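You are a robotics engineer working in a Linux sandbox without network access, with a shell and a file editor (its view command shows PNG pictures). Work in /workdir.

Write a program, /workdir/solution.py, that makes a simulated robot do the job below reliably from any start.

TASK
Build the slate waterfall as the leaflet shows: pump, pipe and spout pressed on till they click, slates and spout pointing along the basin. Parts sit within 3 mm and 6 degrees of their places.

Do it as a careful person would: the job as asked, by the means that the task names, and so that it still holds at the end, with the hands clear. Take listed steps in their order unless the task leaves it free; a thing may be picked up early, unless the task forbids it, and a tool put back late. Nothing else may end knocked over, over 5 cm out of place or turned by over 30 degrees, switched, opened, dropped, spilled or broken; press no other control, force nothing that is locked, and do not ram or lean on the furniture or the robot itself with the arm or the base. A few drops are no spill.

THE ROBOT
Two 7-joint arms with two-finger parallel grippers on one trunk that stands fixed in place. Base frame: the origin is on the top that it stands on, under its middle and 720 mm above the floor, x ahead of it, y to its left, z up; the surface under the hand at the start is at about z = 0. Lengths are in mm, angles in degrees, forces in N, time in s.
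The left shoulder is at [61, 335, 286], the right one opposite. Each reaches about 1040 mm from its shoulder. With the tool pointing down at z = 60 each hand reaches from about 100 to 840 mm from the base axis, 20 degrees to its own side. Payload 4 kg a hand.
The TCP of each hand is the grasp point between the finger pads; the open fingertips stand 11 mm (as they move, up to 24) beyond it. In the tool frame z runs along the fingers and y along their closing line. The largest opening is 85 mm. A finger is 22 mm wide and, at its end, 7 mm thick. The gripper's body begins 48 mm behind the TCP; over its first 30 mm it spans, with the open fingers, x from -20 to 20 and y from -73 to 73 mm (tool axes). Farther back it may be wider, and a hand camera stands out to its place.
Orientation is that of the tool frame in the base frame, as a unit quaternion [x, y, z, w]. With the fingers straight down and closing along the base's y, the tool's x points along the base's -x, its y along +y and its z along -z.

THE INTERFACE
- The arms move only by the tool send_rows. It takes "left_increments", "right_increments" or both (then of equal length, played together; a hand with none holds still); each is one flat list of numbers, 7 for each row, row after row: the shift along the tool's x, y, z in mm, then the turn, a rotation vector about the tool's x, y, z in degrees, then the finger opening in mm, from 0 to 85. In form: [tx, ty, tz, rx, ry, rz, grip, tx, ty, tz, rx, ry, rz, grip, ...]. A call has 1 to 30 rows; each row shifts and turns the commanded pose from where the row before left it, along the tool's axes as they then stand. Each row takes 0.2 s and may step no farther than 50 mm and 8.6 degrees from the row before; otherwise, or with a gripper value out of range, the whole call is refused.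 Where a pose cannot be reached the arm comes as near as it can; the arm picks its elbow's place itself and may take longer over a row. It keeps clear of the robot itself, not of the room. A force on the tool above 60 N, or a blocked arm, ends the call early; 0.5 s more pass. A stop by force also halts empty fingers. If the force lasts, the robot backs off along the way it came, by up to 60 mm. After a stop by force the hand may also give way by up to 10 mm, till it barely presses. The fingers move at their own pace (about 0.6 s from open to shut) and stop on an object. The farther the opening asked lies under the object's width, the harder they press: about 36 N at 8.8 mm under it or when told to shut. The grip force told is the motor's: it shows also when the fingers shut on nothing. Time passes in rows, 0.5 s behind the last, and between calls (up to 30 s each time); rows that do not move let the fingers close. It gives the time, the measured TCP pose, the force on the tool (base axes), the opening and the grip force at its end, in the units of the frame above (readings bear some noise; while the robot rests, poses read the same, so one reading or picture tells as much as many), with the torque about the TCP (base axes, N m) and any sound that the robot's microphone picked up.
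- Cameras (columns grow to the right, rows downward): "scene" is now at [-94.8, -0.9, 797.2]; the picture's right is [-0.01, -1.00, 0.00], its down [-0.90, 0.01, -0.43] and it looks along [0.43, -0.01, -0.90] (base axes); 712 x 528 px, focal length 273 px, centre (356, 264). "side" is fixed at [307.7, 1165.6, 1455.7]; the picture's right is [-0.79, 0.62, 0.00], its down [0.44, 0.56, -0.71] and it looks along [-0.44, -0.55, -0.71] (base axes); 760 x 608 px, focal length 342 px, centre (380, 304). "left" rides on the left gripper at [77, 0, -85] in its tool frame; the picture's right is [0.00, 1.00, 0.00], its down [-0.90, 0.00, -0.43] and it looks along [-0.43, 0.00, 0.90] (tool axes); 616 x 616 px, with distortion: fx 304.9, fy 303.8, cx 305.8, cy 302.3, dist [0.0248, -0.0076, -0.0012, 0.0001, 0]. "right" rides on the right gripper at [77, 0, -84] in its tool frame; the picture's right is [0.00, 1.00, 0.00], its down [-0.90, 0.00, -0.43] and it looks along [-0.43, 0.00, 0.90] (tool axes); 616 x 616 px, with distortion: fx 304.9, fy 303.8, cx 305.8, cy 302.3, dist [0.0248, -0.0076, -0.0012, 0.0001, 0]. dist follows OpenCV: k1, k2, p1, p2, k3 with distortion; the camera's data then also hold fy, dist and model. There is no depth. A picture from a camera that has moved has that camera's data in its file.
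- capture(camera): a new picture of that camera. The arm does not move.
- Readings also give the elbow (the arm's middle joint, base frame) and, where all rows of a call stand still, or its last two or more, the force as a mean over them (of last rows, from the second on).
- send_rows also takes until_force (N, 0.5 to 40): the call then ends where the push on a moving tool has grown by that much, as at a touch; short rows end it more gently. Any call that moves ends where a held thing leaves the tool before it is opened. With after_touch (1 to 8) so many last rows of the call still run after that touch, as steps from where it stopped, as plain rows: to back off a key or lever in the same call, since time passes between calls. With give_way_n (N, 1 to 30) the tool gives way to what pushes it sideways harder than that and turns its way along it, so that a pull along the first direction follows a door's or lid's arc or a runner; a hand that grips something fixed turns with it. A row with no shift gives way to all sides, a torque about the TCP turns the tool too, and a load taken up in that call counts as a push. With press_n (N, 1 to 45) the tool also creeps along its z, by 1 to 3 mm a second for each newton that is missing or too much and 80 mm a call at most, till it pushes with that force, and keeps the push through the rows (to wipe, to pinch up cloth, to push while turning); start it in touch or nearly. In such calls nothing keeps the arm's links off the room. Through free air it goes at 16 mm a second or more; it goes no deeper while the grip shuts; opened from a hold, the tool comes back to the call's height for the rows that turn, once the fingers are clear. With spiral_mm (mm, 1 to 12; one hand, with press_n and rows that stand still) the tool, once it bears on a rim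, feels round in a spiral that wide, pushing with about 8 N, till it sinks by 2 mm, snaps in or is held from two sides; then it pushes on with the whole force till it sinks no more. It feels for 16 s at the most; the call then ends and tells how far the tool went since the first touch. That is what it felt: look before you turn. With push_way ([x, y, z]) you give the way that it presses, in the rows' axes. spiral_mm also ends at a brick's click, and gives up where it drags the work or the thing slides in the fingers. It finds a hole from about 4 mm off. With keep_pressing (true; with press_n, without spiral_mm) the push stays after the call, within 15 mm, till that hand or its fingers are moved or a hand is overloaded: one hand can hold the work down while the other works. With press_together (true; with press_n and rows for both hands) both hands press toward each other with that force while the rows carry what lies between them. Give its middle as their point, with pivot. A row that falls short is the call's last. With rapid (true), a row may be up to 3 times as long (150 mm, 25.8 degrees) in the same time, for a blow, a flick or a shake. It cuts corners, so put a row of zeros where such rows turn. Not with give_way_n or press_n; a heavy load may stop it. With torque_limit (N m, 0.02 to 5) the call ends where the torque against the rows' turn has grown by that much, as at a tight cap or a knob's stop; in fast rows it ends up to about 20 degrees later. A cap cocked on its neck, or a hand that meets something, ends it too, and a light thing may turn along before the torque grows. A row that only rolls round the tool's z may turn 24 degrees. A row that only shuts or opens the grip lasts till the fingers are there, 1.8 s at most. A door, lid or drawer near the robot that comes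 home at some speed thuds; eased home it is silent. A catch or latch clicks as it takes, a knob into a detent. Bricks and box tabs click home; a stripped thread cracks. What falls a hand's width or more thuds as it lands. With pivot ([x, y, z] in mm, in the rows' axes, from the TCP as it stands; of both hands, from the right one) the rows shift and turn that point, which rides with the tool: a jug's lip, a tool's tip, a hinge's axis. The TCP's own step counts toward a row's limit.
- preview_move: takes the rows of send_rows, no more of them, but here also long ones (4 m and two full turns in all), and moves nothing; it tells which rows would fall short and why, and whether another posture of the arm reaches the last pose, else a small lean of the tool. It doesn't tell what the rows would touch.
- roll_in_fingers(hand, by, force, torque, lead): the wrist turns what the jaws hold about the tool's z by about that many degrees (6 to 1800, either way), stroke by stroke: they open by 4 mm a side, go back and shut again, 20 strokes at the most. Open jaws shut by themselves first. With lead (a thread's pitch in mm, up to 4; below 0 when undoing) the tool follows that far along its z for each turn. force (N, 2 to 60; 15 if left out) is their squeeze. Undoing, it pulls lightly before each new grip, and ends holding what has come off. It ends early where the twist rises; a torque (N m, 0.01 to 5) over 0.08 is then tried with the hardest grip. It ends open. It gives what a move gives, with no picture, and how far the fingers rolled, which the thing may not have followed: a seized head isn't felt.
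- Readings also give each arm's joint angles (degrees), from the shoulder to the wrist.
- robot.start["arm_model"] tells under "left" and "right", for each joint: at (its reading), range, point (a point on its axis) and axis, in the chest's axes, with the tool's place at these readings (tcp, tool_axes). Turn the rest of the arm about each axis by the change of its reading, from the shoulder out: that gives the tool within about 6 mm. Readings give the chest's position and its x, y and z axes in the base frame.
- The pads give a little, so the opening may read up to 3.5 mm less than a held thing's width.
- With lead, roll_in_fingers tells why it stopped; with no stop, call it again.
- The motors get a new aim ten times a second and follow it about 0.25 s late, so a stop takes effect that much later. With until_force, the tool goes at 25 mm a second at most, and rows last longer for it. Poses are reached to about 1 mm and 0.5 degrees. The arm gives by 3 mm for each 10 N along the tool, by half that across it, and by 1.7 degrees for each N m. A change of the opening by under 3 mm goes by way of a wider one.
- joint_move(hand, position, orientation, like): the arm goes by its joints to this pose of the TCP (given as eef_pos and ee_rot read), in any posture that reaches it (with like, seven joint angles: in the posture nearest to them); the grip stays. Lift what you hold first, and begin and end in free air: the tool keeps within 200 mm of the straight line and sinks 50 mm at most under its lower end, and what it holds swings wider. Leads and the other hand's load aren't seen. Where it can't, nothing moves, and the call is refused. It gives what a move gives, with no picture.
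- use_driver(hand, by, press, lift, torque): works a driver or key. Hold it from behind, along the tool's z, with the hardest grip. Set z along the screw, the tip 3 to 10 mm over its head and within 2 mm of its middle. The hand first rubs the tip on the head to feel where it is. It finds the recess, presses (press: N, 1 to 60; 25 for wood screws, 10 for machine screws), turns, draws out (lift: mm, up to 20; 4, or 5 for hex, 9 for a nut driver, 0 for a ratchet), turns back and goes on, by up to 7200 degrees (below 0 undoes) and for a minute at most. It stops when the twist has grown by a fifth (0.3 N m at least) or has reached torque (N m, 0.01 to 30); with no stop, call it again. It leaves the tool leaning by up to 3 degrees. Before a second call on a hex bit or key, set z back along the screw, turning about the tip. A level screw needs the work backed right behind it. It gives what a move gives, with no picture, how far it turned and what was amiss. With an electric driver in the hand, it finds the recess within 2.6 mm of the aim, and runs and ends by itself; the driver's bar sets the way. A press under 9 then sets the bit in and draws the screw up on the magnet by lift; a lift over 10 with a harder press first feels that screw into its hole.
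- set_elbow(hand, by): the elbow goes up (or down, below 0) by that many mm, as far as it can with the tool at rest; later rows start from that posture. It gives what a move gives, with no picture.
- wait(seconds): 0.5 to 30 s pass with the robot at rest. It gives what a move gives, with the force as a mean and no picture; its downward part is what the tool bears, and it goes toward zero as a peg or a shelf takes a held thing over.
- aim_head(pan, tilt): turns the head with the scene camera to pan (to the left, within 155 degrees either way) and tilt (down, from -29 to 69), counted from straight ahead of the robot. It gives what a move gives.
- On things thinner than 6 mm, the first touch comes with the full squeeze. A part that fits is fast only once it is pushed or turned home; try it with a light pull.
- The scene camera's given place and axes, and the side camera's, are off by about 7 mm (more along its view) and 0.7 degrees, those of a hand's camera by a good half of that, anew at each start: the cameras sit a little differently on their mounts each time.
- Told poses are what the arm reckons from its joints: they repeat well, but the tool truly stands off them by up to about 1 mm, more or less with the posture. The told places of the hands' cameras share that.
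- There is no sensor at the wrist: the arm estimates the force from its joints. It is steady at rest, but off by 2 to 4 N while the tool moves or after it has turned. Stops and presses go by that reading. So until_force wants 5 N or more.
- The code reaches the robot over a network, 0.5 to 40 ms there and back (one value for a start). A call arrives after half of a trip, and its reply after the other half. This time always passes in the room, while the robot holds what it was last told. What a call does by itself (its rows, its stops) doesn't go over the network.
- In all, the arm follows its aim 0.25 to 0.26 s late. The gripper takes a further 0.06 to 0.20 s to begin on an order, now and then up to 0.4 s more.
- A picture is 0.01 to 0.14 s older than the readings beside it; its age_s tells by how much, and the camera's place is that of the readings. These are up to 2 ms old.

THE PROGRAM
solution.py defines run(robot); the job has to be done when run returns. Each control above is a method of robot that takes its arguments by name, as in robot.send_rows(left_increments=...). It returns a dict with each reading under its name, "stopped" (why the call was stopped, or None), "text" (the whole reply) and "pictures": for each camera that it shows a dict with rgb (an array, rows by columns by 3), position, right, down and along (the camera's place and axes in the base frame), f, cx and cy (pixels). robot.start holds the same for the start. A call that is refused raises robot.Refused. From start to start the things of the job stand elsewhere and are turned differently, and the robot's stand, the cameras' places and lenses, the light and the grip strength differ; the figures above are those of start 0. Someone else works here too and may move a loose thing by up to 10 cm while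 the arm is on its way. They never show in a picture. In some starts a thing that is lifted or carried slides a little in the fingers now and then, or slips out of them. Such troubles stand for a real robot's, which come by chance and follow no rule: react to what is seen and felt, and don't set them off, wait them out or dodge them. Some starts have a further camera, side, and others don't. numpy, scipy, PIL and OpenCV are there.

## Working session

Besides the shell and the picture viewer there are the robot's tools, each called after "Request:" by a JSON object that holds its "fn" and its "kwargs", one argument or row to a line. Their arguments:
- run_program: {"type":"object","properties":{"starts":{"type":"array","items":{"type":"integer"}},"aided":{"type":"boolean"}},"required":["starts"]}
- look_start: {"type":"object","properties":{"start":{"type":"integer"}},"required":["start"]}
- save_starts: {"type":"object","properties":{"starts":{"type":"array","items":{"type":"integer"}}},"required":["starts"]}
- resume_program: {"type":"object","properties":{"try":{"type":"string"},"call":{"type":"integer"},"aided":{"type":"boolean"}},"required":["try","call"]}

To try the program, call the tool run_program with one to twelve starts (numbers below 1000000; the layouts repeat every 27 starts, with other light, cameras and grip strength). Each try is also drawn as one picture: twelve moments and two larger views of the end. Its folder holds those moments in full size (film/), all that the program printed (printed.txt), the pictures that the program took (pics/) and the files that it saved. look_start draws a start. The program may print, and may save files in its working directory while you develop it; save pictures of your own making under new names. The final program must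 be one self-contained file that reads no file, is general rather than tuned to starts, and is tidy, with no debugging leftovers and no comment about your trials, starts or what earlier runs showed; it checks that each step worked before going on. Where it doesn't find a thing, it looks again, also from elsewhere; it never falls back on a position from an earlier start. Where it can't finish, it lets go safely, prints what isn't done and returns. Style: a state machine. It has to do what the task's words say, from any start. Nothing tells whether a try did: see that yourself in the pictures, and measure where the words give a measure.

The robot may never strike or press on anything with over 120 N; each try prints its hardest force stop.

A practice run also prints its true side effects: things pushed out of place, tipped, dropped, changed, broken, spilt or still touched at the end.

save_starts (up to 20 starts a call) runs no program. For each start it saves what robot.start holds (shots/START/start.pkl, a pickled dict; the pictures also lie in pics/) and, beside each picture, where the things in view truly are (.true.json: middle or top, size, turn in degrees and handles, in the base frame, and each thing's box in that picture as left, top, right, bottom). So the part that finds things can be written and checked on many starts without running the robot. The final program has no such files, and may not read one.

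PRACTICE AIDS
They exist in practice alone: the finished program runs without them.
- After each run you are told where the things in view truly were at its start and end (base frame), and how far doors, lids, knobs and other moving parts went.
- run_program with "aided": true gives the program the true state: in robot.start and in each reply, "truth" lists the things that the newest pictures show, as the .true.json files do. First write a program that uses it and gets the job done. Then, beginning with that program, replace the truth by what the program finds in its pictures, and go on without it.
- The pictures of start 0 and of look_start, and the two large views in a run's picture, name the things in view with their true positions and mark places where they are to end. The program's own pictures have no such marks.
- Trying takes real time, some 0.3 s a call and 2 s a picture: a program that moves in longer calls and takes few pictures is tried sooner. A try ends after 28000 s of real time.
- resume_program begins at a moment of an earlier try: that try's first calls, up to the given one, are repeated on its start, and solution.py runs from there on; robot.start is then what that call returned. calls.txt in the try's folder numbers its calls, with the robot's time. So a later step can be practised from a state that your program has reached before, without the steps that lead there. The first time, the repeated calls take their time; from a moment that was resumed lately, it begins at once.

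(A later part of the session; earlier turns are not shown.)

```bash
cd /workdir; cat src/60_plan.py src/70_cell.py
```

```text
# ---------------------------------------------------------------- choosing a grip

@dataclass(order=True)
class Transfer:
    """One way to take a part from where it lies, such that it can be brought to a goal."""
    cost: float
    arm: Arm = field(compare=False)
    tool: np.ndarray = field(compare=False)     # in the part's frame
    width: float = field(compare=False)
    opening: float = field(compare=False)
    joints: np.ndarray = field(compare=False)   # the posture to begin in


LIFT = 45.0                     # how far a part is raised straight up before it is carried
PUSHING_GAP = 21.0              # how far behind a part the fingers come down to push it
RELEASE = 9.0                   # how much wider than a part the fingers open to let it go


def tightness(room):
    """The cost of a clearance: nothing when ample, infinite when there is none."""
    return np.where(room > 0.7, 3 * np.clip(1 - room / 6, 0, 1) ** 2 + np.clip(0.5 - room / 24, 0, 1), np.inf)


def back_off(part, grip):
    """How far the tool has to draw back along its axis till the fingertips are clear of the part."""
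    corners = np.vstack([block(*np.ravel(box, "F")) for box in part.boxes])
    nearest = carry(inverse(grip.tool), corners)[:, 2].min()
    return float(np.clip(fingertip(grip.width) - nearest + 14, 40, 85))


def add_strain(space, tracks, costs):
    """For tracks (two axes of them) that cost that much: the postures to begin in, and the costs with the arm's strain."""
    joints, open_ = np.zeros((*costs.shape, 7)), np.isfinite(costs)
    if open_.any():
        joints[open_], strain = space.reach(tracks[open_], hand_balls(60))
        costs[open_] += strain + (joints[open_][:, 6] / 200) ** 2
    return joints, costs


def pick_options(space, part, choices):
    """For each grip: the best twin and opening to take the part with, the posture before it and the cost."""
    tools = part.pose @ np.array(part.twins) @ np.array([grip.tool for grip in choices])[:, None]
    away = np.array([[shift(z=-back_off(part, grip) * share) for share in (1, 0.5, 0.2, 0)] for grip in choices])
    tracks = np.concatenate([tools[:, :, None] @ away[:, None], shift(z=LIFT) @ tools[:, :, None]], axis=2)
    widths = np.array([[grip.width] * len(part.twins) for grip in choices])
    costs, openings = np.full(widths.shape, np.inf), np.zeros(widths.shape)
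    for width in np.unique(widths):
        open_ = (widths == width) & (tools[..., 2, 2] < -0.1)
        for spare, extra in ((6, 1.5), (10, 0.5), (18, 0)):
            opening, cost = min(width + spare, 85), np.full(widths.shape, np.inf)
            cost[open_] = tightness(space.track_room(tracks[open_], hand_balls(opening))) + extra
            openings[cost < costs], costs, open_ = opening, np.minimum(cost, costs), np.isfinite(cost)
    costs += 3 * (1 + tools[..., 2, 2]) ** 2 + [[grip.cost] for grip in choices]
    for tool in part.failed_grasps:
        costs += 3 * (np.abs(tools - tool)[..., :3, :3].max(axis=(2, 3)) < 0.25)
    joints, costs = add_strain(space, tracks, costs)
    best = np.arange(len(costs)), costs.argmin(axis=1)
    return best[1], openings[best], joints[best], costs[best]


def place_options(space, part, goals, height, choices):
    """For each grip and goal: the posture to lower the part in from that height, and the cost."""
    tracks, costs = [], []
    for grip in choices:
        tools = np.array(goals) @ grip.tool
        tracks.append(np.stack([shift(z=height * share) @ tools for share in (1, 0.66, 0.33, 0)]
                               + [tools @ shift(z=-back_off(part, grip))], axis=1))
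        costs.append(tightness(space.track_room(tracks[-1], hand_balls(grip.width + RELEASE))))
    return add_strain(space, np.array(tracks), np.array(costs))


def transfers(spaces, part, goals, height, choices):
    """The ways, with any of the arms and grips, to bring the part to one of the goals; the best first."""
    found, count = [], 8
    while choices:
        batch, choices, count = choices[:count], choices[count:], 2 * count
        for space in spaces:
            picks = [pick for pick in zip(batch, *pick_options(space, part, batch)) if np.isfinite(pick[-1])]
            place_costs = place_options(space, part, goals, height, [pick[0] for pick in picks])[1].min(axis=1) if picks else ()
            found += [Transfer(cost + more + 0.6 * space.arm.resting, space.arm, part.twins[twin] @ grip.tool, grip.width,
                               opening, joints)
                      for (grip, twin, opening, joints, cost), more in zip(picks, place_costs) if np.isfinite(more)]
        found.sort()
        while found and (not choices or found[0].cost < choices[0].cost + 1):
            yield found.pop(0)


# ---------------------------------------------------------------- the robot at the bench

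LINE_OF_SIGHT = unit((-0.08, 0, 1))     # through the middle of what the fingers leave of the picture, in the tool frame
VIEWING_TURNS = np.array([side @ turn(Y_AXIS, lean) @ roll @ TOOL_DOWN for lean in (0, 22, 40, 55)
                          for side in spins(8 if lean else 1) for roll in spins(8)])
SURVEY_POINTS = [(x, -40, 0) for x in (-130, -380, 130, 390)]
SEARCH_POINTS = [(x, y, 0) for y in (-220, 60) for x in (-420, -210, 0, 210, 420)]
MAYBE, LIKELY, SURE = 0.25, 0.42, 0.56  # scores of fits


class Cell:
    """Both arms, the cameras, and what is known of the things around them."""

    def __init__(self, robot):
        self.robot, self.readings = robot, dict(robot.start)
        self.arms = [Arm(name, robot, self.readings) for name in HANDS]
        self.head = Mount()
        self.basin, self.kit = make_basin(), make_kit()
        self.board = None
        self.doubt = 0.0                # how far off the board's pose may be
        self.surveyed = False           # whether all that stands on the bench is known

    # -- what is where

    def other(self, arm):
        return self.arms[1 - self.arms.index(arm)]

    def arms_for(self, point):
        """The arms whose cameras are calibrated: empty hands first, then the one nearer to the point."""
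        return sorted((arm for arm in self.arms if arm.mount.calibrated),
                      key=lambda arm: (arm.load is not None, length(arm.chain.shoulder - point)))

    def things(self, *without):
        """The basin and the parts whose places are known, but for those in a hand."""
        without += tuple(arm.load for arm in self.arms)
        return [part for part in (self.basin, *self.kit) if part.pose is not None and part not in without]

    def obstacles(self, *without):
        return [box for part in self.things(*without) for box in part.obstacles()]

    def occluders(self, *without):
        return [(part.shape, part.pose) for part in self.things(*without)] + [(RACK_SHAPE, self.board)]

    def space(self, arm, *without):
        boxes = [TRUNK] + self.other(arm).body() + (UNKNOWN_ROOM if self.board is None else furniture(self.board, self.doubt))
        if self.board is not None and not self.surveyed:
            boxes.append((self.board, (-465, -230, 0), (465, 160, 145), self.doubt))
        return Space(arm, boxes + self.obstacles(*without))

    def room_at(self, point, *without):
        """How far the point is from the known things."""
        return Boxes([TRUNK] + self.obstacles(*without)).clearance(point[None], 0)

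    def floor_under(self, points):
        """The height of whatever a loose part at each of the points would be lying on."""
        boxes = [(self.board, *box) for box in SUPPORTS] + self.obstacles(*(part for part in self.kit if not part.fitted))
        return np.maximum(top_of(boxes, points), self.board[2, 3] + BOARD[0][2])

    def ground(self):
        """A grid of points over the bench."""
        xs, ys = np.meshgrid(np.arange(-480, 541, GROUND_STEP), np.arange(-380, 191, GROUND_STEP))
        points = carry(self.board, np.stack([xs, ys, 0 * xs], axis=-1))
        points[..., 2] = self.floor_under(points)
        return points

    def seats(self, part):
        return [self.basin.pose @ part.seat @ twin for twin in part.twins]

    def clutter(self, *without):
        return Boxes(self.obstacles(*without) + [(self.board, *box) for box in SURROUNDINGS + SUPPORTS[2:]])

    def free_places(self, part, downward):
        """Poses of the part, with one of the given faces down, on the two roomiest spots of the board."""
        clutter, places = self.clutter(part), []
        spots = np.array(grid(range(-320, 321, 20), range(-100, 81, 20), (0,), 0))[:, :3]
        merit = clutter.clearance(carry(self.board, spots)[:, None], 0, part.shape.radius + 70) - length(spots * [0.06, 0.2, 0])
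        rotations = np.reshape([spin @ swing(face, -Z_AXIS) for face in downward for spin in spins(12)], (-1, 4, 4))[:, :3, :3]
        heights = (rotations[:, 2] @ (part.shape.middle - part.shape.corners).T).max(axis=1)
        for _ in range(2):
            spot = spots[np.argmax(merit)]
            merit[length(spots - spot) < 110] = -np.inf
            poses = self.board @ placed(rotations, part.shape.middle, spot + Z_AXIS * heights[:, None])
            places += list(poses[clutter.clearance(*placed_balls(poses, part.balls())) > 6])
        return places

    def move_basin(self, pose):
        """Notes a new pose of the basin, and of all that is fitted to it."""
        for part in (self.basin, *self.kit):
            if part.fitted:
                part.pose = pose @ part.seat

    # -- moving

    def travel(self, arm, joints):
        """Takes the arm to a posture by a clear route; tells whether there was one."""
        self.park(self.other(arm))
        route = self.space(arm).route(joints, arm.balls())
        for posture in route or ():
            if arm.swing_to(posture)["stopped"]:
                raise Setback(f"the {arm.name} arm was stopped on its way")
        return route is not None

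    def park(self, arm):
        if not (arm.resting or self.travel(arm, arm.rest)):
            raise Setback(f"the {arm.name} arm has no clear way back")

    def make_room(self, arm):
        """Lets the arm wait swung outward, as far as there is room for that."""
        postures = np.array([arm.waiting_posture(angle, 290, 310) for angle in (115, 85, 55)] + [arm.rest])
        arm.rest = postures[np.argmax(np.minimum(self.space(arm).room(postures, arm.balls()), 15))]

    def ways(self, part, goals=None, without=()):
        """The ways to bring the part to one of the goals, or else to its seat; the best first."""
        spaces = [self.space(arm, part, *without) for arm in self.arms_for(part.middle)]
        if goals is None:
            return transfers(spaces, part, self.seats(part), part.hover, [grip for grip in part.possible_grips if grip.fits])
        return transfers(spaces, part, goals, LIFT, part.possible_grips if goals else [])

    def open_way(self, ways):
        """The first of the ways to whose beginning there is a route."""
        return next((way for way in itertools.islice(ways, 5) if self.space(way.arm).route(way.joints, hand_balls(way.opening))), None)

    def shoves(self, part):
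        """Ways to push the part to where it has more room, each with the step that it is to make."""
        clutter, balls = self.clutter(part), part.balls()
        steps = carry(turn(Z_AXIS, heading(part.pose[:3, 0])), np.vstack([ring(far, 0, sides=16) for far in (30, 60, 90, 120)]))
        merit = clutter.clearance((part.middle + steps)[:, None], 0, 75) - length(steps) / 12
        good = self.floor_under(part.middle + 1.2 * steps) == self.floor_under(part.middle)
        needed = min(clutter.clearance(*placed_balls([part.pose], balls))[0], 0) - 2
        for share in (0.25, 0.5, 0.75, 1):
            good &= clutter.clearance(*placed_balls([shift(*share * step) @ part.pose for step in steps], balls)) > needed
        for step in steps[good][np.argsort(-merit[good])[:12]]:
            behind = ((part.middle - carry(part.pose, part.shape.corners)) @ unit(step)).max() + PUSHING_GAP
            point = part.middle - behind * unit(step)
            point[2] = self.floor_under(part.middle) + 8
            pushes = [replace(grip, tool=inverse(part.pose) @ grip.tool)
                      for grip in grips(point, 0, (0,), heading(step) + np.arange(0, 360, 45), most_lean=30)]
            ways = self.ways(replace(part, grips=pushes, twins=(np.eye(4),)), [shift(*step) @ part.pose], without=[part])
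            if way := self.open_way(ways):
                yield way, step

    # -- looking

    def picture(self, arm=None):
        """A picture from a hand, whose camera is taken to ride exactly with the tool, or else from the head."""
        camera, mount = ("scene", self.head) if arm is None else (arm.name, arm.mount)
        robot_itself = [piece for one in self.arms for piece in one.solids()]
        view = View(self.robot.capture(camera=camera)["pictures"][camera], mount, robot_itself)
        if arm is not None:
            view.told[:3, 3] = arm.pose[:3, 3] - view.told[:3, :3] @ inverse(arm.camera)[:3, 3]
        return view

    def look(self, arm):
        """A picture from the hand; it also brings up to date how a load sits in the fingers."""
        view = self.picture(arm)
        if arm.load is not None:
            arm.hold = fit_held(arm.load.shape, arm.hold, view.told @ inverse(arm.camera), view, self.occluders())
            arm.load.pose = arm.pose @ arm.hold.pose
            view.in_front += [carry(arm.load.pose, corners) for corners, _ in arm.load.shape.solids]
            view.blocked = view.covered()
        return view

    def look_at(self, arm, point, distance, earlier=(), slant=0.0, rolled=False):
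        """A picture of the point from about that far and that slant, and from another side than the earlier ones."""
        farther = np.repeat([1.0, 1.35, 1.9], len(VIEWING_TURNS))
        tools = np.tile(VIEWING_TURNS, (3, 1, 1))
        sights = tools[:, :3, :3] @ LINE_OF_SIGHT
        eyes = point - distance * farther[:, None] * sights
        tools[:, :3, 3] = eyes - tools[:, :3, :3] @ arm.camera[:3, 3]
        costs = ((np.degrees(np.arccos(-sights[:, 2])) - slant) / 22) ** 2 + 4 * (farther - 1)
        for view in earlier:
            costs += 4 * np.clip(1 - length(sights - unit(point - view.eye)) / 0.5, 0, 1)
            costs += 4 * rolled * np.clip(tools[:, :3, 1] @ view.pose[:3, 0], 0, 1)
        for part in self.things():
            into = inverse(part.pose)
            if length(part.middle - point) > 15:
                costs += 4 * part.shape.hides(carry(into, eyes), carry(into, point), 8)
        space, balls = self.space(arm), arm.balls()
        free = space.hand_room(tools, balls) > 22
        joints, strain = space.reach(tools[free, None], balls)
        costs = costs[free] + strain + np.abs(joints - arm.joints).max(axis=1) / 70
        for index in np.argsort(costs)[:5]:
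            if np.isfinite(costs[index]) and self.travel(arm, joints[index]):
                return self.look(arm)
        return None

    def views_of(self, point, distance, count, slant=0.0, arms=None):
        """Pictures of the point, by the first of the arms that can take them."""
        views = []
        for arm in arms or self.arms_for(point):
            while len(views) < count and (view := self.look_at(arm, point, distance, views, slant)):
                views.append(view)
        return views

    def peek(self, arm, point):
        """Pictures of the point past the load, from side steps of the hand as far apart as will do."""
        here, start, view = arm.aim, arm.joints, self.look(arm)
        steps = np.vstack([ring(radius, 0, sides=12) for radius in (15, 30, 45, 60, 80)])
        space, balls = self.space(arm), arm.balls()
        good = view.shows(view.project(point + ring(9, 0, sides=8) - steps[:, None]), 40).all(axis=1)
        for share in (0.33, 0.66, 1):
            joints, reached = arm.chain.solve([shift(*step * share) @ here for step in steps], [start] * len(steps))
            good &= reached & (space.room(joints, balls) > 5)
        for shape, pose in self.occluders():
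            good &= ~shape.hides(carry(inverse(pose), view.eye + steps), carry(inverse(pose), point + 2 * Z_AXIS))
        steps = np.vstack([steps[good], np.zeros(3)])
        baselines = length(np.cross(steps[:, None] - steps, unit(point - view.eye)))
        efforts = np.r_[length(steps[:-1]), 150]
        views = [view]
        for index in set(np.unravel_index(np.argmax(3 * np.minimum(baselines, 60) - efforts - efforts[:, None]), baselines.shape)):
            if steps[index].any():
                arm.slide(shift(*steps[index]) @ here, 15)
                views.append(self.look(arm))
        return views

    # -- finding

    def plausibility(self, part):
        """Rates poses of a loose part: it neither floats nor sinks into something, and mostly it stands upright."""
        solid = Boxes([(self.board, np.add(low, (0, 0, -100)), high) for low, high in SUPPORTS])
        anything = Boxes(furniture(self.board) + self.obstacles(part))

        def rate(pose):
            points = carry(pose, part.shape.points[part.shape.sharp])
            amiss = max(-solid.clearance(points, 0), anything.clearance(points, 0), 3) - 3
            upright = np.interp(tilt(pose), (0, 0.3, 90), (1, 0.95, 0.9))
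            return np.exp(-(amiss / 10) ** 2) * upright * (self.room_at(carry(pose, part.shape.middle), part) > 2)
        return rate

    def sighting(self, part, views, near=(), away_from=()):
        """The likeliest place of the part in the pictures."""
        others, plausible, best = self.occluders(part), self.plausibility(part), Fit(0.0, None)
        spots = [spot for spot in likely_spots(part.shape, views, self.ground())[:20]
                 if self.room_at(spot, part) > 0 and all(length(spot - point) > 50 for point in away_from)] if views else []
        for spot in [*near, *spots[:6]] if views else ():
            best = max(best, identify(part, views, spot, self.floor_under(spot), others, plausible))
            if best.score > SURE:
                break
        return best

    def note(self, part, pose, views):
        """Notes where the pictures show the part. If it is all but level and all but on the floor, it stands on it."""
        shape = part.shape
        if part.reversible:
            outward = self.board[:3, 1] * np.sign(self.board[:3, 1] @ (pose[:3, 3] - self.board[:3, 3]))
            top = Z_AXIS + 0.3 * (outward if part.pose is None else part.pose[:3, 2])
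            pose = pose @ about(shape.middle, turn(X_AXIS, 180 * (pose[:3, 2] @ top < 0)))
        level = levelled(pose, shape.middle)
        afloat = carry(level, shape.corners)[:, 2].min() - self.floor_under(carry(pose, shape.middle))
        if tilt(pose) < 3 and abs(afloat) < 6:
            pose = fit_edges(shape, shift(z=-afloat) @ level, views, (4, 3, 2), self.occluders(part), spread=STANDING).pose
        part.pose = pose

    def inspect(self, part, point):
        """Looks for the part from close by the point; tells whether it was found."""
        for _ in range(3):
            views = self.views_of(point, 135 + 1.3 * part.shape.radius, 2, slant=22)
            fit = self.sighting(part, views, near=[point])
            if fit.score < MAYBE:
                break
            before, point = point, carry(fit.pose, part.shape.middle)
            if fit.score > LIKELY and length(point - before) < 45:
                self.note(part, fit.pose, views)
                return True
        return False

    def search(self, part, around):
        """Looks all over the bench, beginning around a point; tells whether the part was found."""
        def by_distance(points):
            return sorted(carry(self.board, points), key=lambda point: length(point - around))

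        mistaken = []
        for point in [around] + by_distance(SURVEY_POINTS) + by_distance(SEARCH_POINTS):
            fit = self.sighting(part, self.views_of(point, 330, 1), away_from=mistaken)
            if fit.score > (MAYBE + LIKELY) / 2:
                mistaken.append(carry(fit.pose, part.shape.middle))
                if self.inspect(part, mistaken[-1]):
                    return True
        return False

    def track_basin(self, views, guess=None):
        """Brings the basin's pose up to date; tells whether the pictures show it about where it was, or at the guess."""
        def fit_from(pose, reaches):
            return fit_edges(self.basin.shape, pose, views, reaches, self.occluders(self.basin), spread=(30, 30, 1, 0.01, 0.01, 30))

        guess = self.basin.pose if guess is None else guess
        fit = fit_from(guess, (9, 6, 4, 2, 2))
        if fit.score < SURE:
            fit = max(fit, *(fit_from(guess @ shift(*step), (20, 12, 6, 4, 2, 2)) for step in ring(9, 0, sides=6)))
        if fit.score > LIKELY:
            self.move_basin(fit.pose)
        return fit.score > LIKELY
```

```bash
cd /workdir; cat src/80_machine.py
```

```text
# ---------------------------------------------------------------- the job

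class State(Enum):
    CLEAR_VIEW = auto()
    FIND_BENCH = auto()
    SURVEY = auto()
    CHOOSE = auto()
    LOCATE = auto()
    PLAN = auto()
    SHOVE = auto()
    PICK = auto()
    CARRY = auto()
    AIM = auto()
    LOWER = auto()
    PRESS = auto()
    RELEASE = auto()
    VERIFY = auto()
    SET_DOWN = auto()
    FIND_BASIN = auto()
    PRESS_AGAIN = auto()
    REVIEW = auto()
    RECOVER = auto()
    WIND_UP = auto()
    DONE = auto()


HEAD_AIMS = ((0, 62), (-40, 55), (40, 55), (0, 45), (-80, 55), (80, 55))
NUDGES = ((0, 0), (1.1, 0), (-1.1, 0), (0, 1.1), (0, -1.1), (2.2, 0), (-2.2, 0))
TOUCH = 12.0                    # the push (N) at which a careful move ends
PRESSES = (25.0, 38.0)          # the pushes (N) tried on a part that has to click
MOST_SETBACKS = 10


class Builder:
    """The state machine. Each state is a method that returns the next state, or raises a Setback."""

    def __init__(self, robot):
        self.cell = Cell(robot)
        self.part = self.cell.basin     # the thing being worked on
        self.arm = self.cell.arms[0]
        self.basin_spot = None
        self.transfer = None
        self.aside = []                 # better places for the part, if it can't go straight to its seat
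        self.goal = None
        self.reviewed = False

    def run(self, state=State.CLEAR_VIEW):
        while state is not State.DONE:
            try:
                state = getattr(self, state.name.lower())()
            except (Setback, self.cell.robot.Refused) as setback:
                print(f"{state.name}: {setback}")
                state = State.RECOVER

    # -- getting to know the bench

    def clear_view(self):
        for arm in self.cell.arms:
            outward = (arm.pose[:3, 3] - arm.chain.shoulder) * [1, 1, 0]
            arm.slide(shift(*-unit(outward) * np.clip(length(outward) - 310, 0, 100)) @ arm.pose)
            arm.rest = arm.joints
        for arm in self.cell.arms:
            arm.rest = arm.waiting_posture(0, 220, 220)
            self.cell.park(arm)
        return State.FIND_BENCH

    def find_bench(self):
        cell = self.cell
        for aim in (None, *HEAD_AIMS):
            if aim:
                cell.robot.aim_head(pan=aim[0], tilt=aim[1])
            view = cell.picture()
            board, score = find_board(view)
            if score > 0.35:
                # Of the board's two headings, the right one leaves the robot standing on the furniture, not in it.
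                cell.board = min((board @ half for half in spins(2)),
                                 key=lambda pose: abs(Boxes(furniture(pose)).clearance(np.array([[0, 0, 100.0]]), 100, 200)))
                cell.doubt = 25.0
                cell.head.white = board_colour([view], cell.board)
                spots = likely_spots(cell.basin.shape, [view], cell.ground())
                if len(spots):
                    self.basin_spot = spots[0]
                    return State.SURVEY
        raise Setback("the board with the basin is not in sight")

    def survey(self):
        """Calibrates the hand cameras on the basin, and looks where the parts are."""
        cell, views = self.cell, []
        points = carry(cell.board, SURVEY_POINTS)
        arms = [arm for arm in cell.arms if length(arm.chain.shoulder - self.basin_spot) < 850]
        if not arms:
            raise Setback("the basin is out of reach")
        levels = []
        for arm in arms:
            if len(arms) > 1:
                cell.make_room(cell.other(arm))
            views += self.calibrate_camera(arm)
            levels.append(cell.basin.pose[2, 3])
            cell.board[2, 3] = np.mean(levels)
            for point in points:
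                if arm is min(arms, key=lambda one: length(one.chain.shoulder - point)):
                    views += cell.views_of(point, 370, 1, arms=[arm])
        cell.board = fit_edges(BOARD_SHAPE, cell.board, views, (30, 20, 12, 6, 3, 2), cell.occluders(), spread=STANDING).pose
        cell.doubt = 0.0
        doubtful = []
        for part in cell.kit:
            fit = cell.sighting(part, views)
            if fit.score > SURE:
                cell.note(part, fit.pose, views)
            else:
                doubtful.append(part)
        for part in doubtful:
            fit = cell.sighting(part, views)
            if not (fit.score > MAYBE and cell.inspect(part, carry(fit.pose, part.shape.middle))):
                cell.search(part, cell.board[:3, 3])
        cell.surveyed = True
        return State.CHOOSE

    def calibrate_camera(self, arm):
        cell, views = self.cell, []
        while len(views) < 9 and (view := cell.look_at(arm, self.basin_spot, 290, views[-4:], rolled=True)):
            views.append(view)
            if len(views) > 3:
                arm.mount.white = board_colour(views, cell.board)
                pose = calibrate(arm.mount, cell.basin, views[-5:], cell.ground())
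                if pose is not None:
                    cell.move_basin(pose)
                    return views
        raise Setback(f"the {arm.name} hand's pictures of the basin disagree")

    # -- taking a part

    def choose(self):
        cell = self.cell
        if sum(arm.clicks for arm in cell.arms) < sum(part.clicks for part in cell.kit if part.fitted):
            return State.PRESS_AGAIN
        waiting = [part for part in cell.kit if not part.fitted]
        if not waiting:
            return State.REVIEW
        self.part = waiting[0]
        return State.LOCATE

    def locate(self):
        cell, part = self.cell, self.part
        point = cell.board[:3, 3].copy() if part.pose is None else part.middle
        point[2] = min(point[2], cell.floor_under(point) + part.shape.radius)
        if not cell.inspect(part, point):
            part.pose, cell.surveyed = None, False
            found = cell.search(part, point)
            cell.surveyed = True
            if not found:
                part.setbacks += MOST_SETBACKS // 3
                raise Setback(f"the {part.name} is nowhere to be seen")
        return State.PLAN

    def plan(self):
        """Takes the part straight to its seat if it can; else sets it aside, clears a neighbour away or pushes it free."""
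        cell, part = self.cell, self.part
        self.transfer, self.aside = cell.open_way(cell.ways(part)), []
        if self.transfer or self.plan_aside(part):
            return State.PICK
        neighbours = [other for other in cell.things(part) if not other.fitted and length(other.middle - part.middle) < 140]
        for neighbour in sorted(neighbours, key=lambda other: length(other.middle - part.middle)):
            if any(cell.ways(part, cell.free_places(part, [-Z_AXIS]), [neighbour])) and self.plan_aside(neighbour):
                self.part = neighbour
                return State.PICK
        for self.transfer, step in cell.shoves(part):
            self.goal = shift(*step) @ part.pose
            return State.SHOVE
        raise Setback(f"the {part.name} can't be taken where it lies")

    def plan_aside(self, mover):
        """Plans to put a part on a free spot, best on one that lets the job go straight on; tells whether it can."""
        cell, lies = self.cell, mover.pose
        for faces in ([-Z_AXIS], mover.sides):
            self.aside = cell.free_places(mover, faces)
            self.transfer = cell.open_way(cell.ways(mover, self.aside))
            if self.transfer:
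                _, (costs,) = place_options(cell.space(self.transfer.arm, mover), mover, self.aside, LIFT, [self.transfer])
                for index in np.argsort(costs)[:min(np.isfinite(costs).sum(), 14)]:
                    mover.pose = self.aside[index]
                    if any(cell.ways(self.part)):
                        self.aside = [mover.pose]
                        break
                mover.pose = lies
                return True
        return False

    def approach(self):
        """Brings the open fingers to the part, whose place is checked on the way; gives the pose they came from."""
        cell, part, transfer = self.cell, self.part, self.transfer
        arm = self.arm = transfer.arm
        arm.set_fingers(transfer.opening)
        if not cell.travel(arm, transfer.joints):
            raise Setback(f"there is no clear way to the {part.name}")
        fit = fit_edges(part.shape, part.pose, [cell.look(arm)], others=cell.occluders(part), spread=(2, 2, 0.7, 0.5, 0.5, 3))
        if fit.score < LIKELY:
            raise Setback(f"the {part.name} is no longer where it was")
        part.pose = fit.pose
        grasp = part.pose @ transfer.tool
        before = grasp @ shift(z=-back_off(part, transfer))
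        arm.slide(before)
        if arm.slide(grasp, 5, until_force=TOUCH)["stopped"]:
            arm.slide(grasp, 3, until_force=TOUCH)
        if gap(arm.pose, grasp)[0] > 4:
            self.back_out(before)
        return before

    def back_out(self, before):
        self.arm.set_fingers(self.transfer.opening)
        self.arm.slide(before, 10)
        self.part.failed_grasps.append(before)
        raise Setback(f"the fingers did not get to the {self.part.name}")

    def shove(self):
        before = self.approach()
        arm, back = self.arm, inverse(self.arm.aim) @ before
        arm.slide(self.goal @ self.transfer.tool, 5, until_force=TOUCH)
        arm.slide(between(arm.aim, before, 3 / gap(arm.aim, before)[0]) @ back, 10)
        self.part.pose = self.goal
        return self.count_detour()

    def pick(self):
        before = self.approach()
        cell, part, arm = self.cell, self.part, self.arm
        arm.set_fingers(0)
        if abs(arm.width - self.transfer.width + 1) > 4:
            self.back_out(before)
        hold = inverse(self.transfer.tool)
        hold[[0, 2], 3] += (inverse(arm.pose) @ part.pose @ self.transfer.tool)[[0, 2], 3]
        arm.load, arm.hold, arm.held_width = part, Fit(1, hold), arm.width
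        seat = cell.basin.pose @ part.seat
        at_seat = length((part.pose - seat)[:2, 3]) < 30
        arm.slide(shift(z=max(LIFT, at_seat * (seat[2, 3] + part.hover - part.pose[2, 3]))) @ arm.pose, 10)
        return State.SET_DOWN if self.aside else State.CARRY

    # -- fitting it

    def bring_over(self, goals, height):
        """Takes the load to that height over the handiest of the goals; tells whether that could be done."""
        cell, arm = self.cell, self.arm
        if not goals:
            return False
        grip = Grip(inverse(arm.hold.pose), arm.width, 0.0, True)
        (joints,), (costs,) = place_options(cell.space(arm), arm.load, goals, height, [grip])
        for index in np.argsort(costs + np.abs(joints - arm.joints).max(axis=1) / 400)[:3]:
            self.goal = goals[index]
            if np.isfinite(costs[index]) and cell.travel(arm, joints[index]):
                return True
        return False

    def carry(self):
        self.cell.look(self.arm)
        if self.arm.hold.score > MAYBE and self.bring_over(self.cell.seats(self.part), self.part.hover):
            return State.AIM
        return State.SET_DOWN

    def aim(self):
        """Measures where the part has to go, with the same camera and turn of the hand as the part itself."""
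        cell, part = self.cell, self.part
        seat = inverse(cell.basin.pose) @ self.goal
        views = cell.peek(self.arm, carry(cell.basin.pose, part.mouth))
        if not cell.track_basin(views):
            return State.FIND_BASIN
        self.goal = cell.basin.pose @ seat
        if part.guide is not None:
            mouth = carry(cell.basin.pose, part.mouth)
            fit = fit_edges(part.guide.shape, part.guide.pose, views, (5, 3, 2, 2), cell.occluders(part.guide), shift(*mouth),
                            (1.5, 1.5, 1, 0.5, 0.5, 0.3))
            if fit.score < MAYBE:
                raise Setback(f"the {part.guide.name} does not show in its place")
            self.goal = shift(*carry(fit.pose @ inverse(part.guide.pose), mouth) - mouth) @ self.goal
        return State.LOWER

    def height_left(self):
        """How far the highest corner of the load is over where it has to end, by a new picture."""
        self.cell.look(self.arm)
        corners = self.part.shape.corners
        return (carry(self.part.pose, corners) - carry(self.goal, corners))[:, 2].max()

    def lower(self):
        """Lowers the part to its seat; where it is caught, it is raised a little and tried a hair to the side."""
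        part, arm = self.part, self.arm
        across = turn(Z_AXIS, heading(arm.pose[:3, 1]) - 90)
        arm.slide(arm.holding_at(shift(z=part.hover) @ self.goal), 15)
        if part.hover > part.entry + 25:
            arm.slide(arm.holding_at(shift(z=part.entry + 12) @ self.goal), 5, until_force=TOUCH)
        self.cell.look(arm)
        clear = part.entry + 4
        for nudge in NUDGES:
            goal = shift(*carry(across, (*nudge, 0))) @ self.goal
            arm.slide(arm.holding_at(shift(z=clear) @ goal), 6)
            for height in [part.entry - 6] * bool(clear > part.entry > 30) + [-2.5]:
                arm.slide(arm.holding_at(shift(z=height) @ goal), 5 if part.entry > 30 else 3, until_force=TOUCH)
                left = 0.0 if self.clicked() else self.height_left()
                if left > max(height, 0) + 3:
                    break
            else:
                return State.PRESS if part.clicks else State.RELEASE
            clear = left + 4
            arm.slide(shift(z=5) @ arm.pose, 5)
        arm.slide(arm.holding_at(shift(z=part.hover) @ self.goal), 8)
        raise Setback(f"the {part.name} does not go down to its seat")

    def clicked(self):
        """Whether one more joint was heard to close than the fitted parts account for."""
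        cell = self.cell
        return self.part.clicks and sum(arm.clicks for arm in cell.arms) > sum(part.clicks for part in cell.kit if part.fitted)

    def press(self):
        for force in PRESSES:
            if not self.clicked():
                self.arm.push_down(force)
        if self.clicked():
            return State.RELEASE
        self.arm.slide(shift(z=self.part.hover) @ self.arm.pose, 8)
        raise Setback(f"the {self.part.name} does not click")

    def let_go(self):
        arm, part = self.arm, self.arm.load
        grip = Grip(inverse(arm.hold.pose), arm.width, 0.0, True)
        arm.load = None
        arm.set_fingers(grip.width + RELEASE)
        arm.slide(arm.pose @ shift(z=-back_off(part, grip)), 12)

    def release(self):
        self.let_go()
        return State.VERIFY

    def seen_in_place(self, part, views):
        """Whether the pictures show the part on its seat; if they show it near there, its pose is noted."""
        cell = self.cell
        seat = cell.basin.pose @ part.seat
        fit = Fit(0.0, None)
        for angle in (0, 8, -8, 18, -18):
            if fit.score < SURE:
                fit = max(fit, fit_edges(part.shape, seat @ turn(Z_AXIS, angle), views, (8, 5, 3, 2), cell.occluders(part),
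                                         seat, (3, 3, 3, 2, 2, 10)))
        if fit.score > MAYBE:
            part.pose = fit.pose
        distance, angle = part.misplacement(fit.pose, seat) if fit.score > MAYBE else (np.inf, np.inf)
        return distance < 3 and angle < 5

    def verify(self):
        cell, part = self.cell, self.part
        point = carry(cell.basin.pose @ part.seat, part.shape.middle)
        views = cell.views_of(point, 165 + part.shape.radius, 2, slant=20, arms=[self.arm])
        if not cell.track_basin(views):
            return State.FIND_BASIN
        part.fitted = self.seen_in_place(part, views)
        if not part.fitted:
            print(f"the {part.name} is not on its seat")
        return State.CHOOSE if part.fitted else self.count_detour()

    # -- when it does not go straight

    def put_on_board(self):
        """Stands the load on a free spot of the board."""
        cell, arm, part = self.cell, self.arm, self.arm.load
        cell.look(arm)
        choices = self.aside, cell.free_places(part, [-Z_AXIS]), cell.free_places(part, part.sides)
        if not any(self.bring_over(places, LIFT) for places in choices):
            raise Setback(f"there is no place to put the {part.name} down")
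        cell.look(arm)
        arm.slide(arm.holding_at(shift(z=15) @ self.goal), 10)
        arm.slide(arm.holding_at(shift(z=-2.5) @ self.goal), 3, until_force=TOUCH)
        self.let_go()

    def set_down(self):
        self.put_on_board()
        return self.count_detour()

    def count_detour(self):
        self.part.setbacks += 1
        return State.CHOOSE if self.part.setbacks < MOST_SETBACKS else State.WIND_UP

    def find_basin(self):
        """Looks from higher up where the basin has got to."""
        cell, arm = self.cell, self.arm
        arm.slide(shift(z=max(0, cell.board[2, 3] + PIPE_TOP + 45 - arm.pose[2, 3])) @ arm.aim, 10, until_force=TOUCH)
        cell.surveyed = False
        views = cell.views_of(cell.basin.middle, 340, 2) or [cell.look(arm)]
        cell.surveyed = True
        cell.track_basin(views, find_rim(views, cell.basin.pose))
        raise Setback("the basin was not where it had been")

    def press_again(self):
        """Presses on the top of the column of parts that click, with shut fingers."""
        cell, arm = self.cell, self.arm
        self.part = [part for part in cell.kit if part.fitted and part.clicks][-1]
        top = carry(self.part.pose, (0, 0, self.part.shape.corners[:, 2].max()))
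        tools = np.array([shift(*top) @ spin @ TOOL_DOWN @ shift(z=-fingertip(0)) for spin in spins(8)])
        arm.set_fingers(0)
        joints, strain = cell.space(arm).reach(np.stack([shift(z=30) @ tools, tools], axis=1), arm.balls())
        best, clicks = np.argmin(strain + np.abs(joints - arm.joints).max(axis=1) / 100), arm.clicks
        if np.isfinite(strain[best]) and cell.travel(arm, joints[best]):
            arm.slide(tools[best], 4, until_force=TOUCH)
            arm.push_down(PRESSES[-1])
            arm.slide(shift(z=30) @ tools[best], 10)
        if arm.clicks <= clicks:
            self.part.setbacks += MOST_SETBACKS // 3
            raise Setback(f"the {self.part.name} does not click again")
        return State.CHOOSE

    def recover(self):
        cell, part = self.cell, self.part
        part.setbacks += 1
        if part.setbacks >= MOST_SETBACKS:
            return State.WIND_UP
        if part is cell.basin:
            return State.CLEAR_VIEW
        if self.arm.load is not None:
            return State.SET_DOWN if self.aside or part.setbacks % 3 == 0 else State.CARRY
        over_seat = part.pose is not None and length((part.pose - cell.basin.pose @ part.seat)[:2, 3]) < 10
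        return State.VERIFY if over_seat and not part.fitted else State.CHOOSE

    # -- the end

    def review(self):
        """A last look at all that can still be seen."""
        cell = self.cell
        views = cell.views_of(carry(cell.basin.pose, (-15, 0, 110)), 280, 3, slant=25, arms=[self.arm])
        if not cell.track_basin(views):
            return State.FIND_BASIN
        for part in cell.kit:
            if part.seat[2, 3] + part.entry > LEDGE + 1 and not self.seen_in_place(part, views):
                part.fitted = False
        return State.WIND_UP

    def wind_up(self):
        """Lets go of what is held, clears the hands and tells what is not done."""
        cell = self.cell
        steps = [self.put_on_board] * (self.arm.load is not None)
        steps += [lambda arm=arm: cell.park(arm) for arm in cell.arms]
        for step in steps:
            try:
                step()
            except (Setback, cell.robot.Refused) as setback:
                print(setback)
        missing = [part.name for part in cell.kit if not part.fitted]
        print(f"Not done: {', '.join(missing)}." if missing else "The waterfall is built.")
        return State.DONE


def run(robot):
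    Builder(robot).run()
```

```bash
cd /workdir; cat dev/tail.py dev/build.py dev/pl.py dev/layouts.py dev/par.sh dev/replay.py dev/tr.sh dev/ed.py; cat dev/truthpose.py
```

```text
# ---- debugging harness (development builds only)
import time as _time, pickle as _pickle, traceback as _tb, builtins as _bi
def _freeze(B):
    c=B.cell; parts=[c.basin]+c.kit
    def enc(v):
        if isinstance(v,Part): return ('@part',parts.index(v))
        if isinstance(v,Arm): return ('@arm',c.arms.index(v))
        if isinstance(v,(Fit,Mount,Transfer,Grip)): return ('@obj',type(v).__name__,{k:enc(x) for k,x in vars(v).items()})
        if isinstance(v,State): return ('@state',v.name)
        if isinstance(v,list): return [enc(x) for x in v]
        return v
    def d(o,skip): return {k:enc(v) for k,v in vars(o).items() if k not in skip and not callable(v)}
    return _pickle.dumps(dict(B=d(B,('cell',)),cell=d(c,('robot','readings','arms','basin','kit')),arms=[d(a,('robot','readings','chain')) for a in c.arms],
        parts=[d(p,('shape','boxes','seat','entry','grips','twins','sides','clicks','reversible','guide','name','possible_grips')) for p in parts],
        readings={k:v for k,v in c.readings.items() if k not in('pictures','truth')}))
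def _thaw(B,blob):
    s=_pickle.loads(blob); c=B.cell; parts=[c.basin]+c.kit
    def dec(v):
        if isinstance(v,tuple) and v and isinstance(v[0],str) and v[0][0]=='@':
            if v[0]=='@part': return parts[v[1]]
            if v[0]=='@arm': return c.arms[v[1]]
            if v[0]=='@state': return State[v[1]]
            o=object.__new__(globals()[v[1]]); vars(o).update({k:dec(x) for k,x in v[2].items()}); return o
        if isinstance(v,list): return [dec(x) for x in v]
        return v
    for o,d in [(B,s['B']),(c,s['cell']),*zip(c.arms,s['arms']),*zip(parts,s['parts'])]: vars(o).update({k:dec(v) for k,v in d.items()})
    c.readings.update(s['readings'])
def _P(T): return 'None' if T is None else f"{np.round(T[:3,3],1).tolist()} yaw {heading(T[:3,0]):.1f} tilt {tilt(T):.1f}"
def _six(T): return str(np.round(np.r_[T[:3,3],turn_vector(T)],1).tolist())
class _Proxy:
    def __init__(s,robot):
        s._r=robot; s.start=robot.start; s.Refused=robot.Refused; s.n=0; s.pics=0; s.log=open('log.pkl','wb'); s.trace=open('trace.txt','w'); s.t=0
        s.put(('start',s.strip(robot.start)))
    def strip(s,r): return dict(r,pictures={c:{k:v for k,v in p.items() if k!='rgb'} for c,p in (r.get('pictures') or {}).items()})
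    def put(s,x): _pickle.dump(x,s.log); s.log.flush()
    def say(s,*a): _bi.print(*a,file=s.trace,flush=True)
    def __getattr__(s,name):
        def call(**k):
            s.n+=1
            try: r=getattr(s._r,name)(**k)
            except s.Refused as e:
                s.put(('call',s.n,name,k,str(e))); s.say(f'    #{s.n} {name} REFUSED {e}'); raise
            s.put(('call',s.n,name,k,s.strip(r))); s.t=r.get('time',s.t)
            h=k.get('hand') or ('left' if 'left_increments' in k else 'right')
            if name=='capture': s.pics+=1; s.say(f"    #{s.n} pic {s.pics} {k['camera']}")
            elif name!='aim_head':
                heard=[l for l in r['text'].splitlines() if l.startswith('heard')]
                s.say(f"    #{s.n} {name[:5]} {h[0]} {({x:y for x,y in k.items() if x in('until_force','press_n','spiral_mm','give_way_n')}) or ''} -> {r[h+'_eef_pos']} F{r[h+'_force']} w{r[h+'_width']} {r['stopped'] or ''} {heard or ''}")
            return r
        return call
def _instrument(say):
    def after(owner,name,text):
        old=getattr(owner,name) if owner else globals()[name]
        def new(*a,**k):
            r=old(*a,**k); say('      '+text(r,*a,**k)); return r
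        setattr(owner,name,new) if owner else globals().__setitem__(name,new)
    after(None,'fit_held',lambda r,shape,hold,*a,**k:f'held {r.score:.2f} moved {_six(r.pose@inverse(hold.pose))}')
    after(Cell,'sighting',lambda r,c,part,*a,**k:f'sighting {part.name} {r.score:.2f} {_P(r.pose)}')
    after(Cell,'track_basin',lambda r,c,*a,**k:f'basin {r} {_P(c.basin.pose)}')
    after(Builder,'seen_in_place',lambda r,b,part,*a,**k:f'in place {part.name} {r} {_six(inverse(b.cell.basin.pose@part.seat)@part.nearest_twin(part.pose,b.cell.basin.pose@part.seat))}')
    after(Builder,'height_left',lambda r,*a,**k:f'left {r:.1f}')
    after(Builder,'aim',lambda r,b:f'goal-seat {_six(inverse(b.cell.basin.pose@b.part.seat)@b.part.nearest_twin(b.goal,b.cell.basin.pose@b.part.seat))}')
    after(Builder,'plan',lambda r,b:f'plan {b.part.name} {b.arm.name} aside {len(b.aside)} cost {b.transfer.cost:.1f} w {b.transfer.width} open {b.transfer.opening} tool {_P(b.transfer.tool)}' if b.transfer else 'no plan')
def run(robot):
    p=_Proxy(robot); t0=_time.time()
    globals()['print']=lambda *a,**k:(_bi.print(f'#{p.n}',*a,**k),p.say('!!',*a))
    _instrument(p.say)
    first=None
    if _RESUME:
        start,first,blob=_pickle.loads(_RESUME)
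        for pic in start['pictures'].values(): pic['rgb']=np.zeros((616,616,3),np.uint8)
        p.start=start
    B=Builder(p)
    if _RESUME: _thaw(B,blob); B.cell.readings.update({k:v for k,v in robot.start.items() if k!='arm_model'})
    class Stop(Exception): pass
    for st in State:
        if st is not State.DONE:
            def wrapped(old=getattr(B,st.name.lower()),st=st):
                p.put(('state',p.n,st.name,_freeze(B))); p.say(f'{st.name} {B.part.name} #{p.n} t={p.t:.0f} cpu={_time.process_time():.0f} real={_time.time()-t0:.0f}')
                if _STOP(B,st,p): raise Stop()
                return old()
            setattr(B,st.name.lower(),wrapped)
    try: B.run(State[first]) if first else B.run()
    except Stop: print('stopped by harness')
    except Exception: print(_tb.format_exc()[-700:])
    print(f't={p.t:.0f} pics={p.pics} cpu={_time.process_time():.0f} real={_time.time()-t0:.0f}')
_RESUME=None
_STOP=lambda B,st,p: sum(q.setbacks for q in [B.cell.basin]+B.cell.kit)>=8
# usage: build.py [resume RUN CALL [STATE]] [stop EXPR]
import sys,glob,pickle
src=''.join(open(f).read() for f in sorted(glob.glob('/workdir/src/*.py')))+open('/workdir/dev/tail.py').read()
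a=sys.argv[1:]
def records(run):
    f=open(glob.glob(f'/workdir/runs/*{run}*/log.pkl')[0],'rb')
    while True:
        try: yield pickle.load(f)
        except EOFError: return
if 'resume' in a:
    i=a.index('resume'); R=list(records(a[i+1])); st=[r for r in R if r[0]=='state' and r[1]==int(a[i+2]) and (len(a)<i+4 or not a[i+3].isupper() or r[2]==a[i+3])][0]
    src+=f'_RESUME={pickle.dumps((R[0][1],st[2],st[3]))!r}\n'; print('resume',st[1:3])
if 'stop' in a: src+=f"_STOP=lambda B,st,p: {a[a.index('stop')+1]}\n"
open('/workdir/solution.py','w').write(src); compile(src,'s','exec')
from layouts import *
for arg in sys.argv[1:]:
    n,*only=map(int,arg.split(':')); B,cell=setup(n); out=[]; t=time.time()
    for k,p in enumerate(cell.kit):
        if p.pose is None: out.append('?')
        elif not only or k in only:
            B.part=p; s=''
            try:
                for _ in range(4):
                    st=B.plan(); T=B.transfer
                    if st.name=='SHOVE': s+=f'SHOVE{(B.goal-p.pose)[:2,3].round()}>'; p.pose=B.goal; continue
                    s+=f"{T.arm.name[0]}{T.cost:.0f}"+(f"(w{T.width:.0f},{180-tilt(p.pose@T.tool):.0f}/{180-tilt(T.tool):.0f})" if T.cost>3.5 or B.aside else '')
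                    if not B.aside: break
                    q=B.part; q.pose=B.aside[place_options(cell.space(T.arm,q),q,B.aside,LIFT,[T])[1][0].argmin()]; B.part=p; s+=(q is not p)*q.name+f"@{carry(inverse(cell.board),q.middle)[:2].round()}>"
            except Setback as e: s+='FAIL:'+p.name
            out.append(s)
        p.fitted=True; cell.move_basin(cell.basin.pose)
    print(n,' '.join(out),f'[{time.time()-t:.0f}s]',flush=True)
from common import *
if 'sol' not in sys.modules: load_src()
S=sys.modules['sol']; from sol import *
exec(open('/workdir/dev/truthpose.py').read())
np.set_printoptions(suppress=True,precision=1)
def layout(n):
    T=[]
    for f in glob.glob(f'/workdir/shots/{n}/pics/*.true.json')+[g for k in range(n+27,300,27) for g in glob.glob(f'/workdir/shots/{k}/pics/*.true.json')]:
        for t in json.load(open(f))['things']:
            if 'centre' in t and not any(u['name']==t['name'] and u['centre']==t['centre'] for u in T): T.append(t)
    basin=true_pose(T,'basin'); basin=shift(710,-347,-30)@turn(Z_AXIS,180) if basin is None else basin; board=basin@shift(85,0,0); P={'basin':basin}
    solid=Boxes([(board,np.add(lo,(0,0,-100)),hi) for lo,hi in SUPPORTS])
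    for p in make_kit():
        t=true_thing(T,p.name)
        if t is None or (p.name=='second fern' and t is true_thing(T,'first fern')): P[p.name]=None; continue
        pose=true_pose(T,p.name)
        if t['tilt']:
            c=[]
            for a in range(0,360,5):
                R=turn((np.cos(np.radians(a)),np.sin(np.radians(a)),0),t['tilt']); R=turn(Z_AXIS,t['yaw']-heading(R[:3,0]))@R if not p.round and t['tilt']<80 else R@turn(Z_AXIS,a-90)
                q=shift(*t['centre'])@R@shift(*-np.array(TRUE_MID[p.name])); cl=solid.clearance(carry(q,p.shape.points),0)
                out=(np.array(t['centre'])-board[:3,3])@board[:3,:3]; out=board[:3,0]*np.sign(out[0]) if abs(out[0])-425>abs(out[1])-140 else board[:3,1]*np.sign(out[1])
                c.append((abs(cl)*.3-unit(q[:3,2]*[1,1,0])@out*3,a,q))
            pose=min(c)[2]
        P[p.name]=pose
    return board,P
def setup(n,upto=None):
    st=pickle.load(open(f'/workdir/shots/{n}/start.pkl','rb')); B=Builder(types.SimpleNamespace(start=st)); cell=B.cell
    cell.board,P=layout(n); cell.surveyed=True
    for p in cell.kit+[cell.basin]: p.pose=P[p.name]
    for a in cell.arms:
        a.rest=a.waiting_posture(0,220,220); a.mount.calibrated=length(a.chain.shoulder-cell.basin.middle)<850
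    for a in cell.arms:
        if all(b.mount.calibrated for b in cell.arms): cell.make_room(a)
        cell.readings[a.name+'_joint angles']=a.rest
    for p in cell.kit[:upto or 0]: p.fitted=True
    cell.move_basin(cell.basin.pose)
    return B,cell
export OMP_NUM_THREADS=1 OPENBLAS_NUM_THREADS=1; f=$1; shift; printf '%s\n' "$@" | xargs -P2 -n1 python3 $f
from common import *
S=load_src(); exec(compile(open('/workdir/dev/tail.py').read(),'tail','exec'),S.__dict__); from sol import *
from sol import _thaw,_P,_six
np.set_printoptions(suppress=True,precision=2,linewidth=170)
class Run:
    class Refused(Exception): pass
    def __init__(s,name):
        s.dir=sorted(glob.glob(f'/workdir/runs/*{name}*'))[-1]; f=open(s.dir+'/log.pkl','rb'); s.R=[]
        while True:
            try: s.R.append(pickle.load(f))
            except Exception: break
        s.calls={r[1]:r for r in s.R if r[0]=='call'}; s.states=[r for r in s.R if r[0]=='state']
        fs=sorted((f for f in glob.glob(s.dir+'/pics/*.png') if not os.path.basename(f).startswith('000')),key=lambda f:int(os.path.basename(f).split('_')[0]))
        s.files=dict(zip([n for n,r in s.calls.items() if r[2]=='capture'],fs))
        s.start=s.R[0][1]
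        for c,p in s.start['pictures'].items(): p['rgb']=cv2.imread(f'{s.dir}/pics/000_{c}.png')[...,::-1].copy()
        s.n=0
    def reply(s,n):
        r=dict(s.calls[n][4])
        if n in s.files: r['pictures']={c:dict(p,rgb=cv2.imread(s.files[n])[...,::-1].copy()) for c,p in r['pictures'].items()}
        return r
    def at(s,n,state=None):
        """Builder as it was on entering the last state that began at or before call n."""
        st=[r for r in s.states if r[1]<=n and state in(None,r[2])][-1]; B=Builder(s); _thaw(B,st[3]); s.n=st[1]; s.B=B; s.state=st[2]; return B
    def view(s,n):
        c=s.B.cell; m=max(k for k,r in s.calls.items() if k<=n and r[2]!='capture' and isinstance(r[4],dict)); c.readings.update(s.calls[m][4]); s.n=n-1
        cam=s.calls[n][3]['camera']; return c.picture(None if cam=='scene' else c.arms[HANDS.index(cam)])
    def pics(s,a,b): return [n for n in s.files if a<=n<=b]
    def __getattr__(s,name):
        def call(**k):
            s.n+=1; assert s.calls[s.n][2]==name,(s.n,name,s.calls[s.n][2]); return s.reply(s.n)
        return call
P,six=_P,_six
# usage: tr.sh RUNGLOB FROM TO [all]  - condensed trace between call numbers
f=$(ls /workdir/runs/*$1*/trace.txt | tail -1)
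awk -v a=$2 -v b=$3 '{ if (match($0,/#[0-9]+/)) n=substr($0,RSTART+1,RLENGTH-1)+0; if (n>=a && n<=b) print }' $f | sed -e 's/; the commanded pose.*//' -e 's/the force on the tool changed by as much as was asked/FORCE/' -e "s/{'until_force': \([0-9]*\).0}/UF\1/" -e 's/ cpu=.*//' -e 's/send_/s/' -e 's/, /,/g' -e 's/^    //' -e 's/ ([a-z]* hand)//' | if [ -z "$4" ]; then grep -vE "^#[0-9]+ (pic|joint|s [lr]  ->)[^']*[0-9t] *$" | grep -vE "held 0.[6-9]. moved .(-?0.[0-5].){6}$"; else cat; fi
import glob
def sub(prefix,old,new,count=1):
    p=glob.glob(f'/workdir/src/{prefix}*.py')[0]; s=open(p).read()
    assert old in s,(prefix,old[:70])
    assert count!=1 or s.count(old)==1,('many',prefix,old[:70])
    open(p,'w').write(s.replace(old,new))
def cut(prefix,start,end,new):
    """replace from `start` up to (not including) `end` (None: to the end of the file)"""
    p=glob.glob(f'/workdir/src/{prefix}*.py')[0]; s=open(p).read()
    assert s.count(start)==1,(prefix,start,s.count(start)); i=s.index(start); j=len(s) if end is None else s.index(end,i+1)
    open(p,'w').write(s[:i]+new+s[j:])
TRUE_NAMES={'pump':'water pump','filter block':'filter block','pipe':'riser pipe','grate':'basin grate','long slate':'long slate','medium slate':'medium slate','short slate':'short slate','spout':'brass spout','first fern':'potted button fern','second fern':'potted button fern','basin':'waterfall basin'}
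TRUE_MID={'pump':(0,0,20.3),'filter block':(0,0,0),'pipe':(0,0,64.7),'grate':(0,0,11.7),'long slate':(43.0,0.4,10),'medium slate':(27.5,0,11),'short slate':(11.5,0.3,11),'spout':(14,0,14),'first fern':(0,0,46),'second fern':(0,0,46),'basin':(0,0,28)}
def true_thing(truth,name):
    c=[t for t in truth if t['name']==TRUE_NAMES[name]]
    if not c: return None
    return c[-1] if name=='second fern' else c[0]
def true_pose(truth,name):
    t=true_thing(truth,name)
    return None if t is None else shift(*t['centre'])@turn(Z_AXIS,t['yaw'])@shift(*-np.array(TRUE_MID[name]))
```

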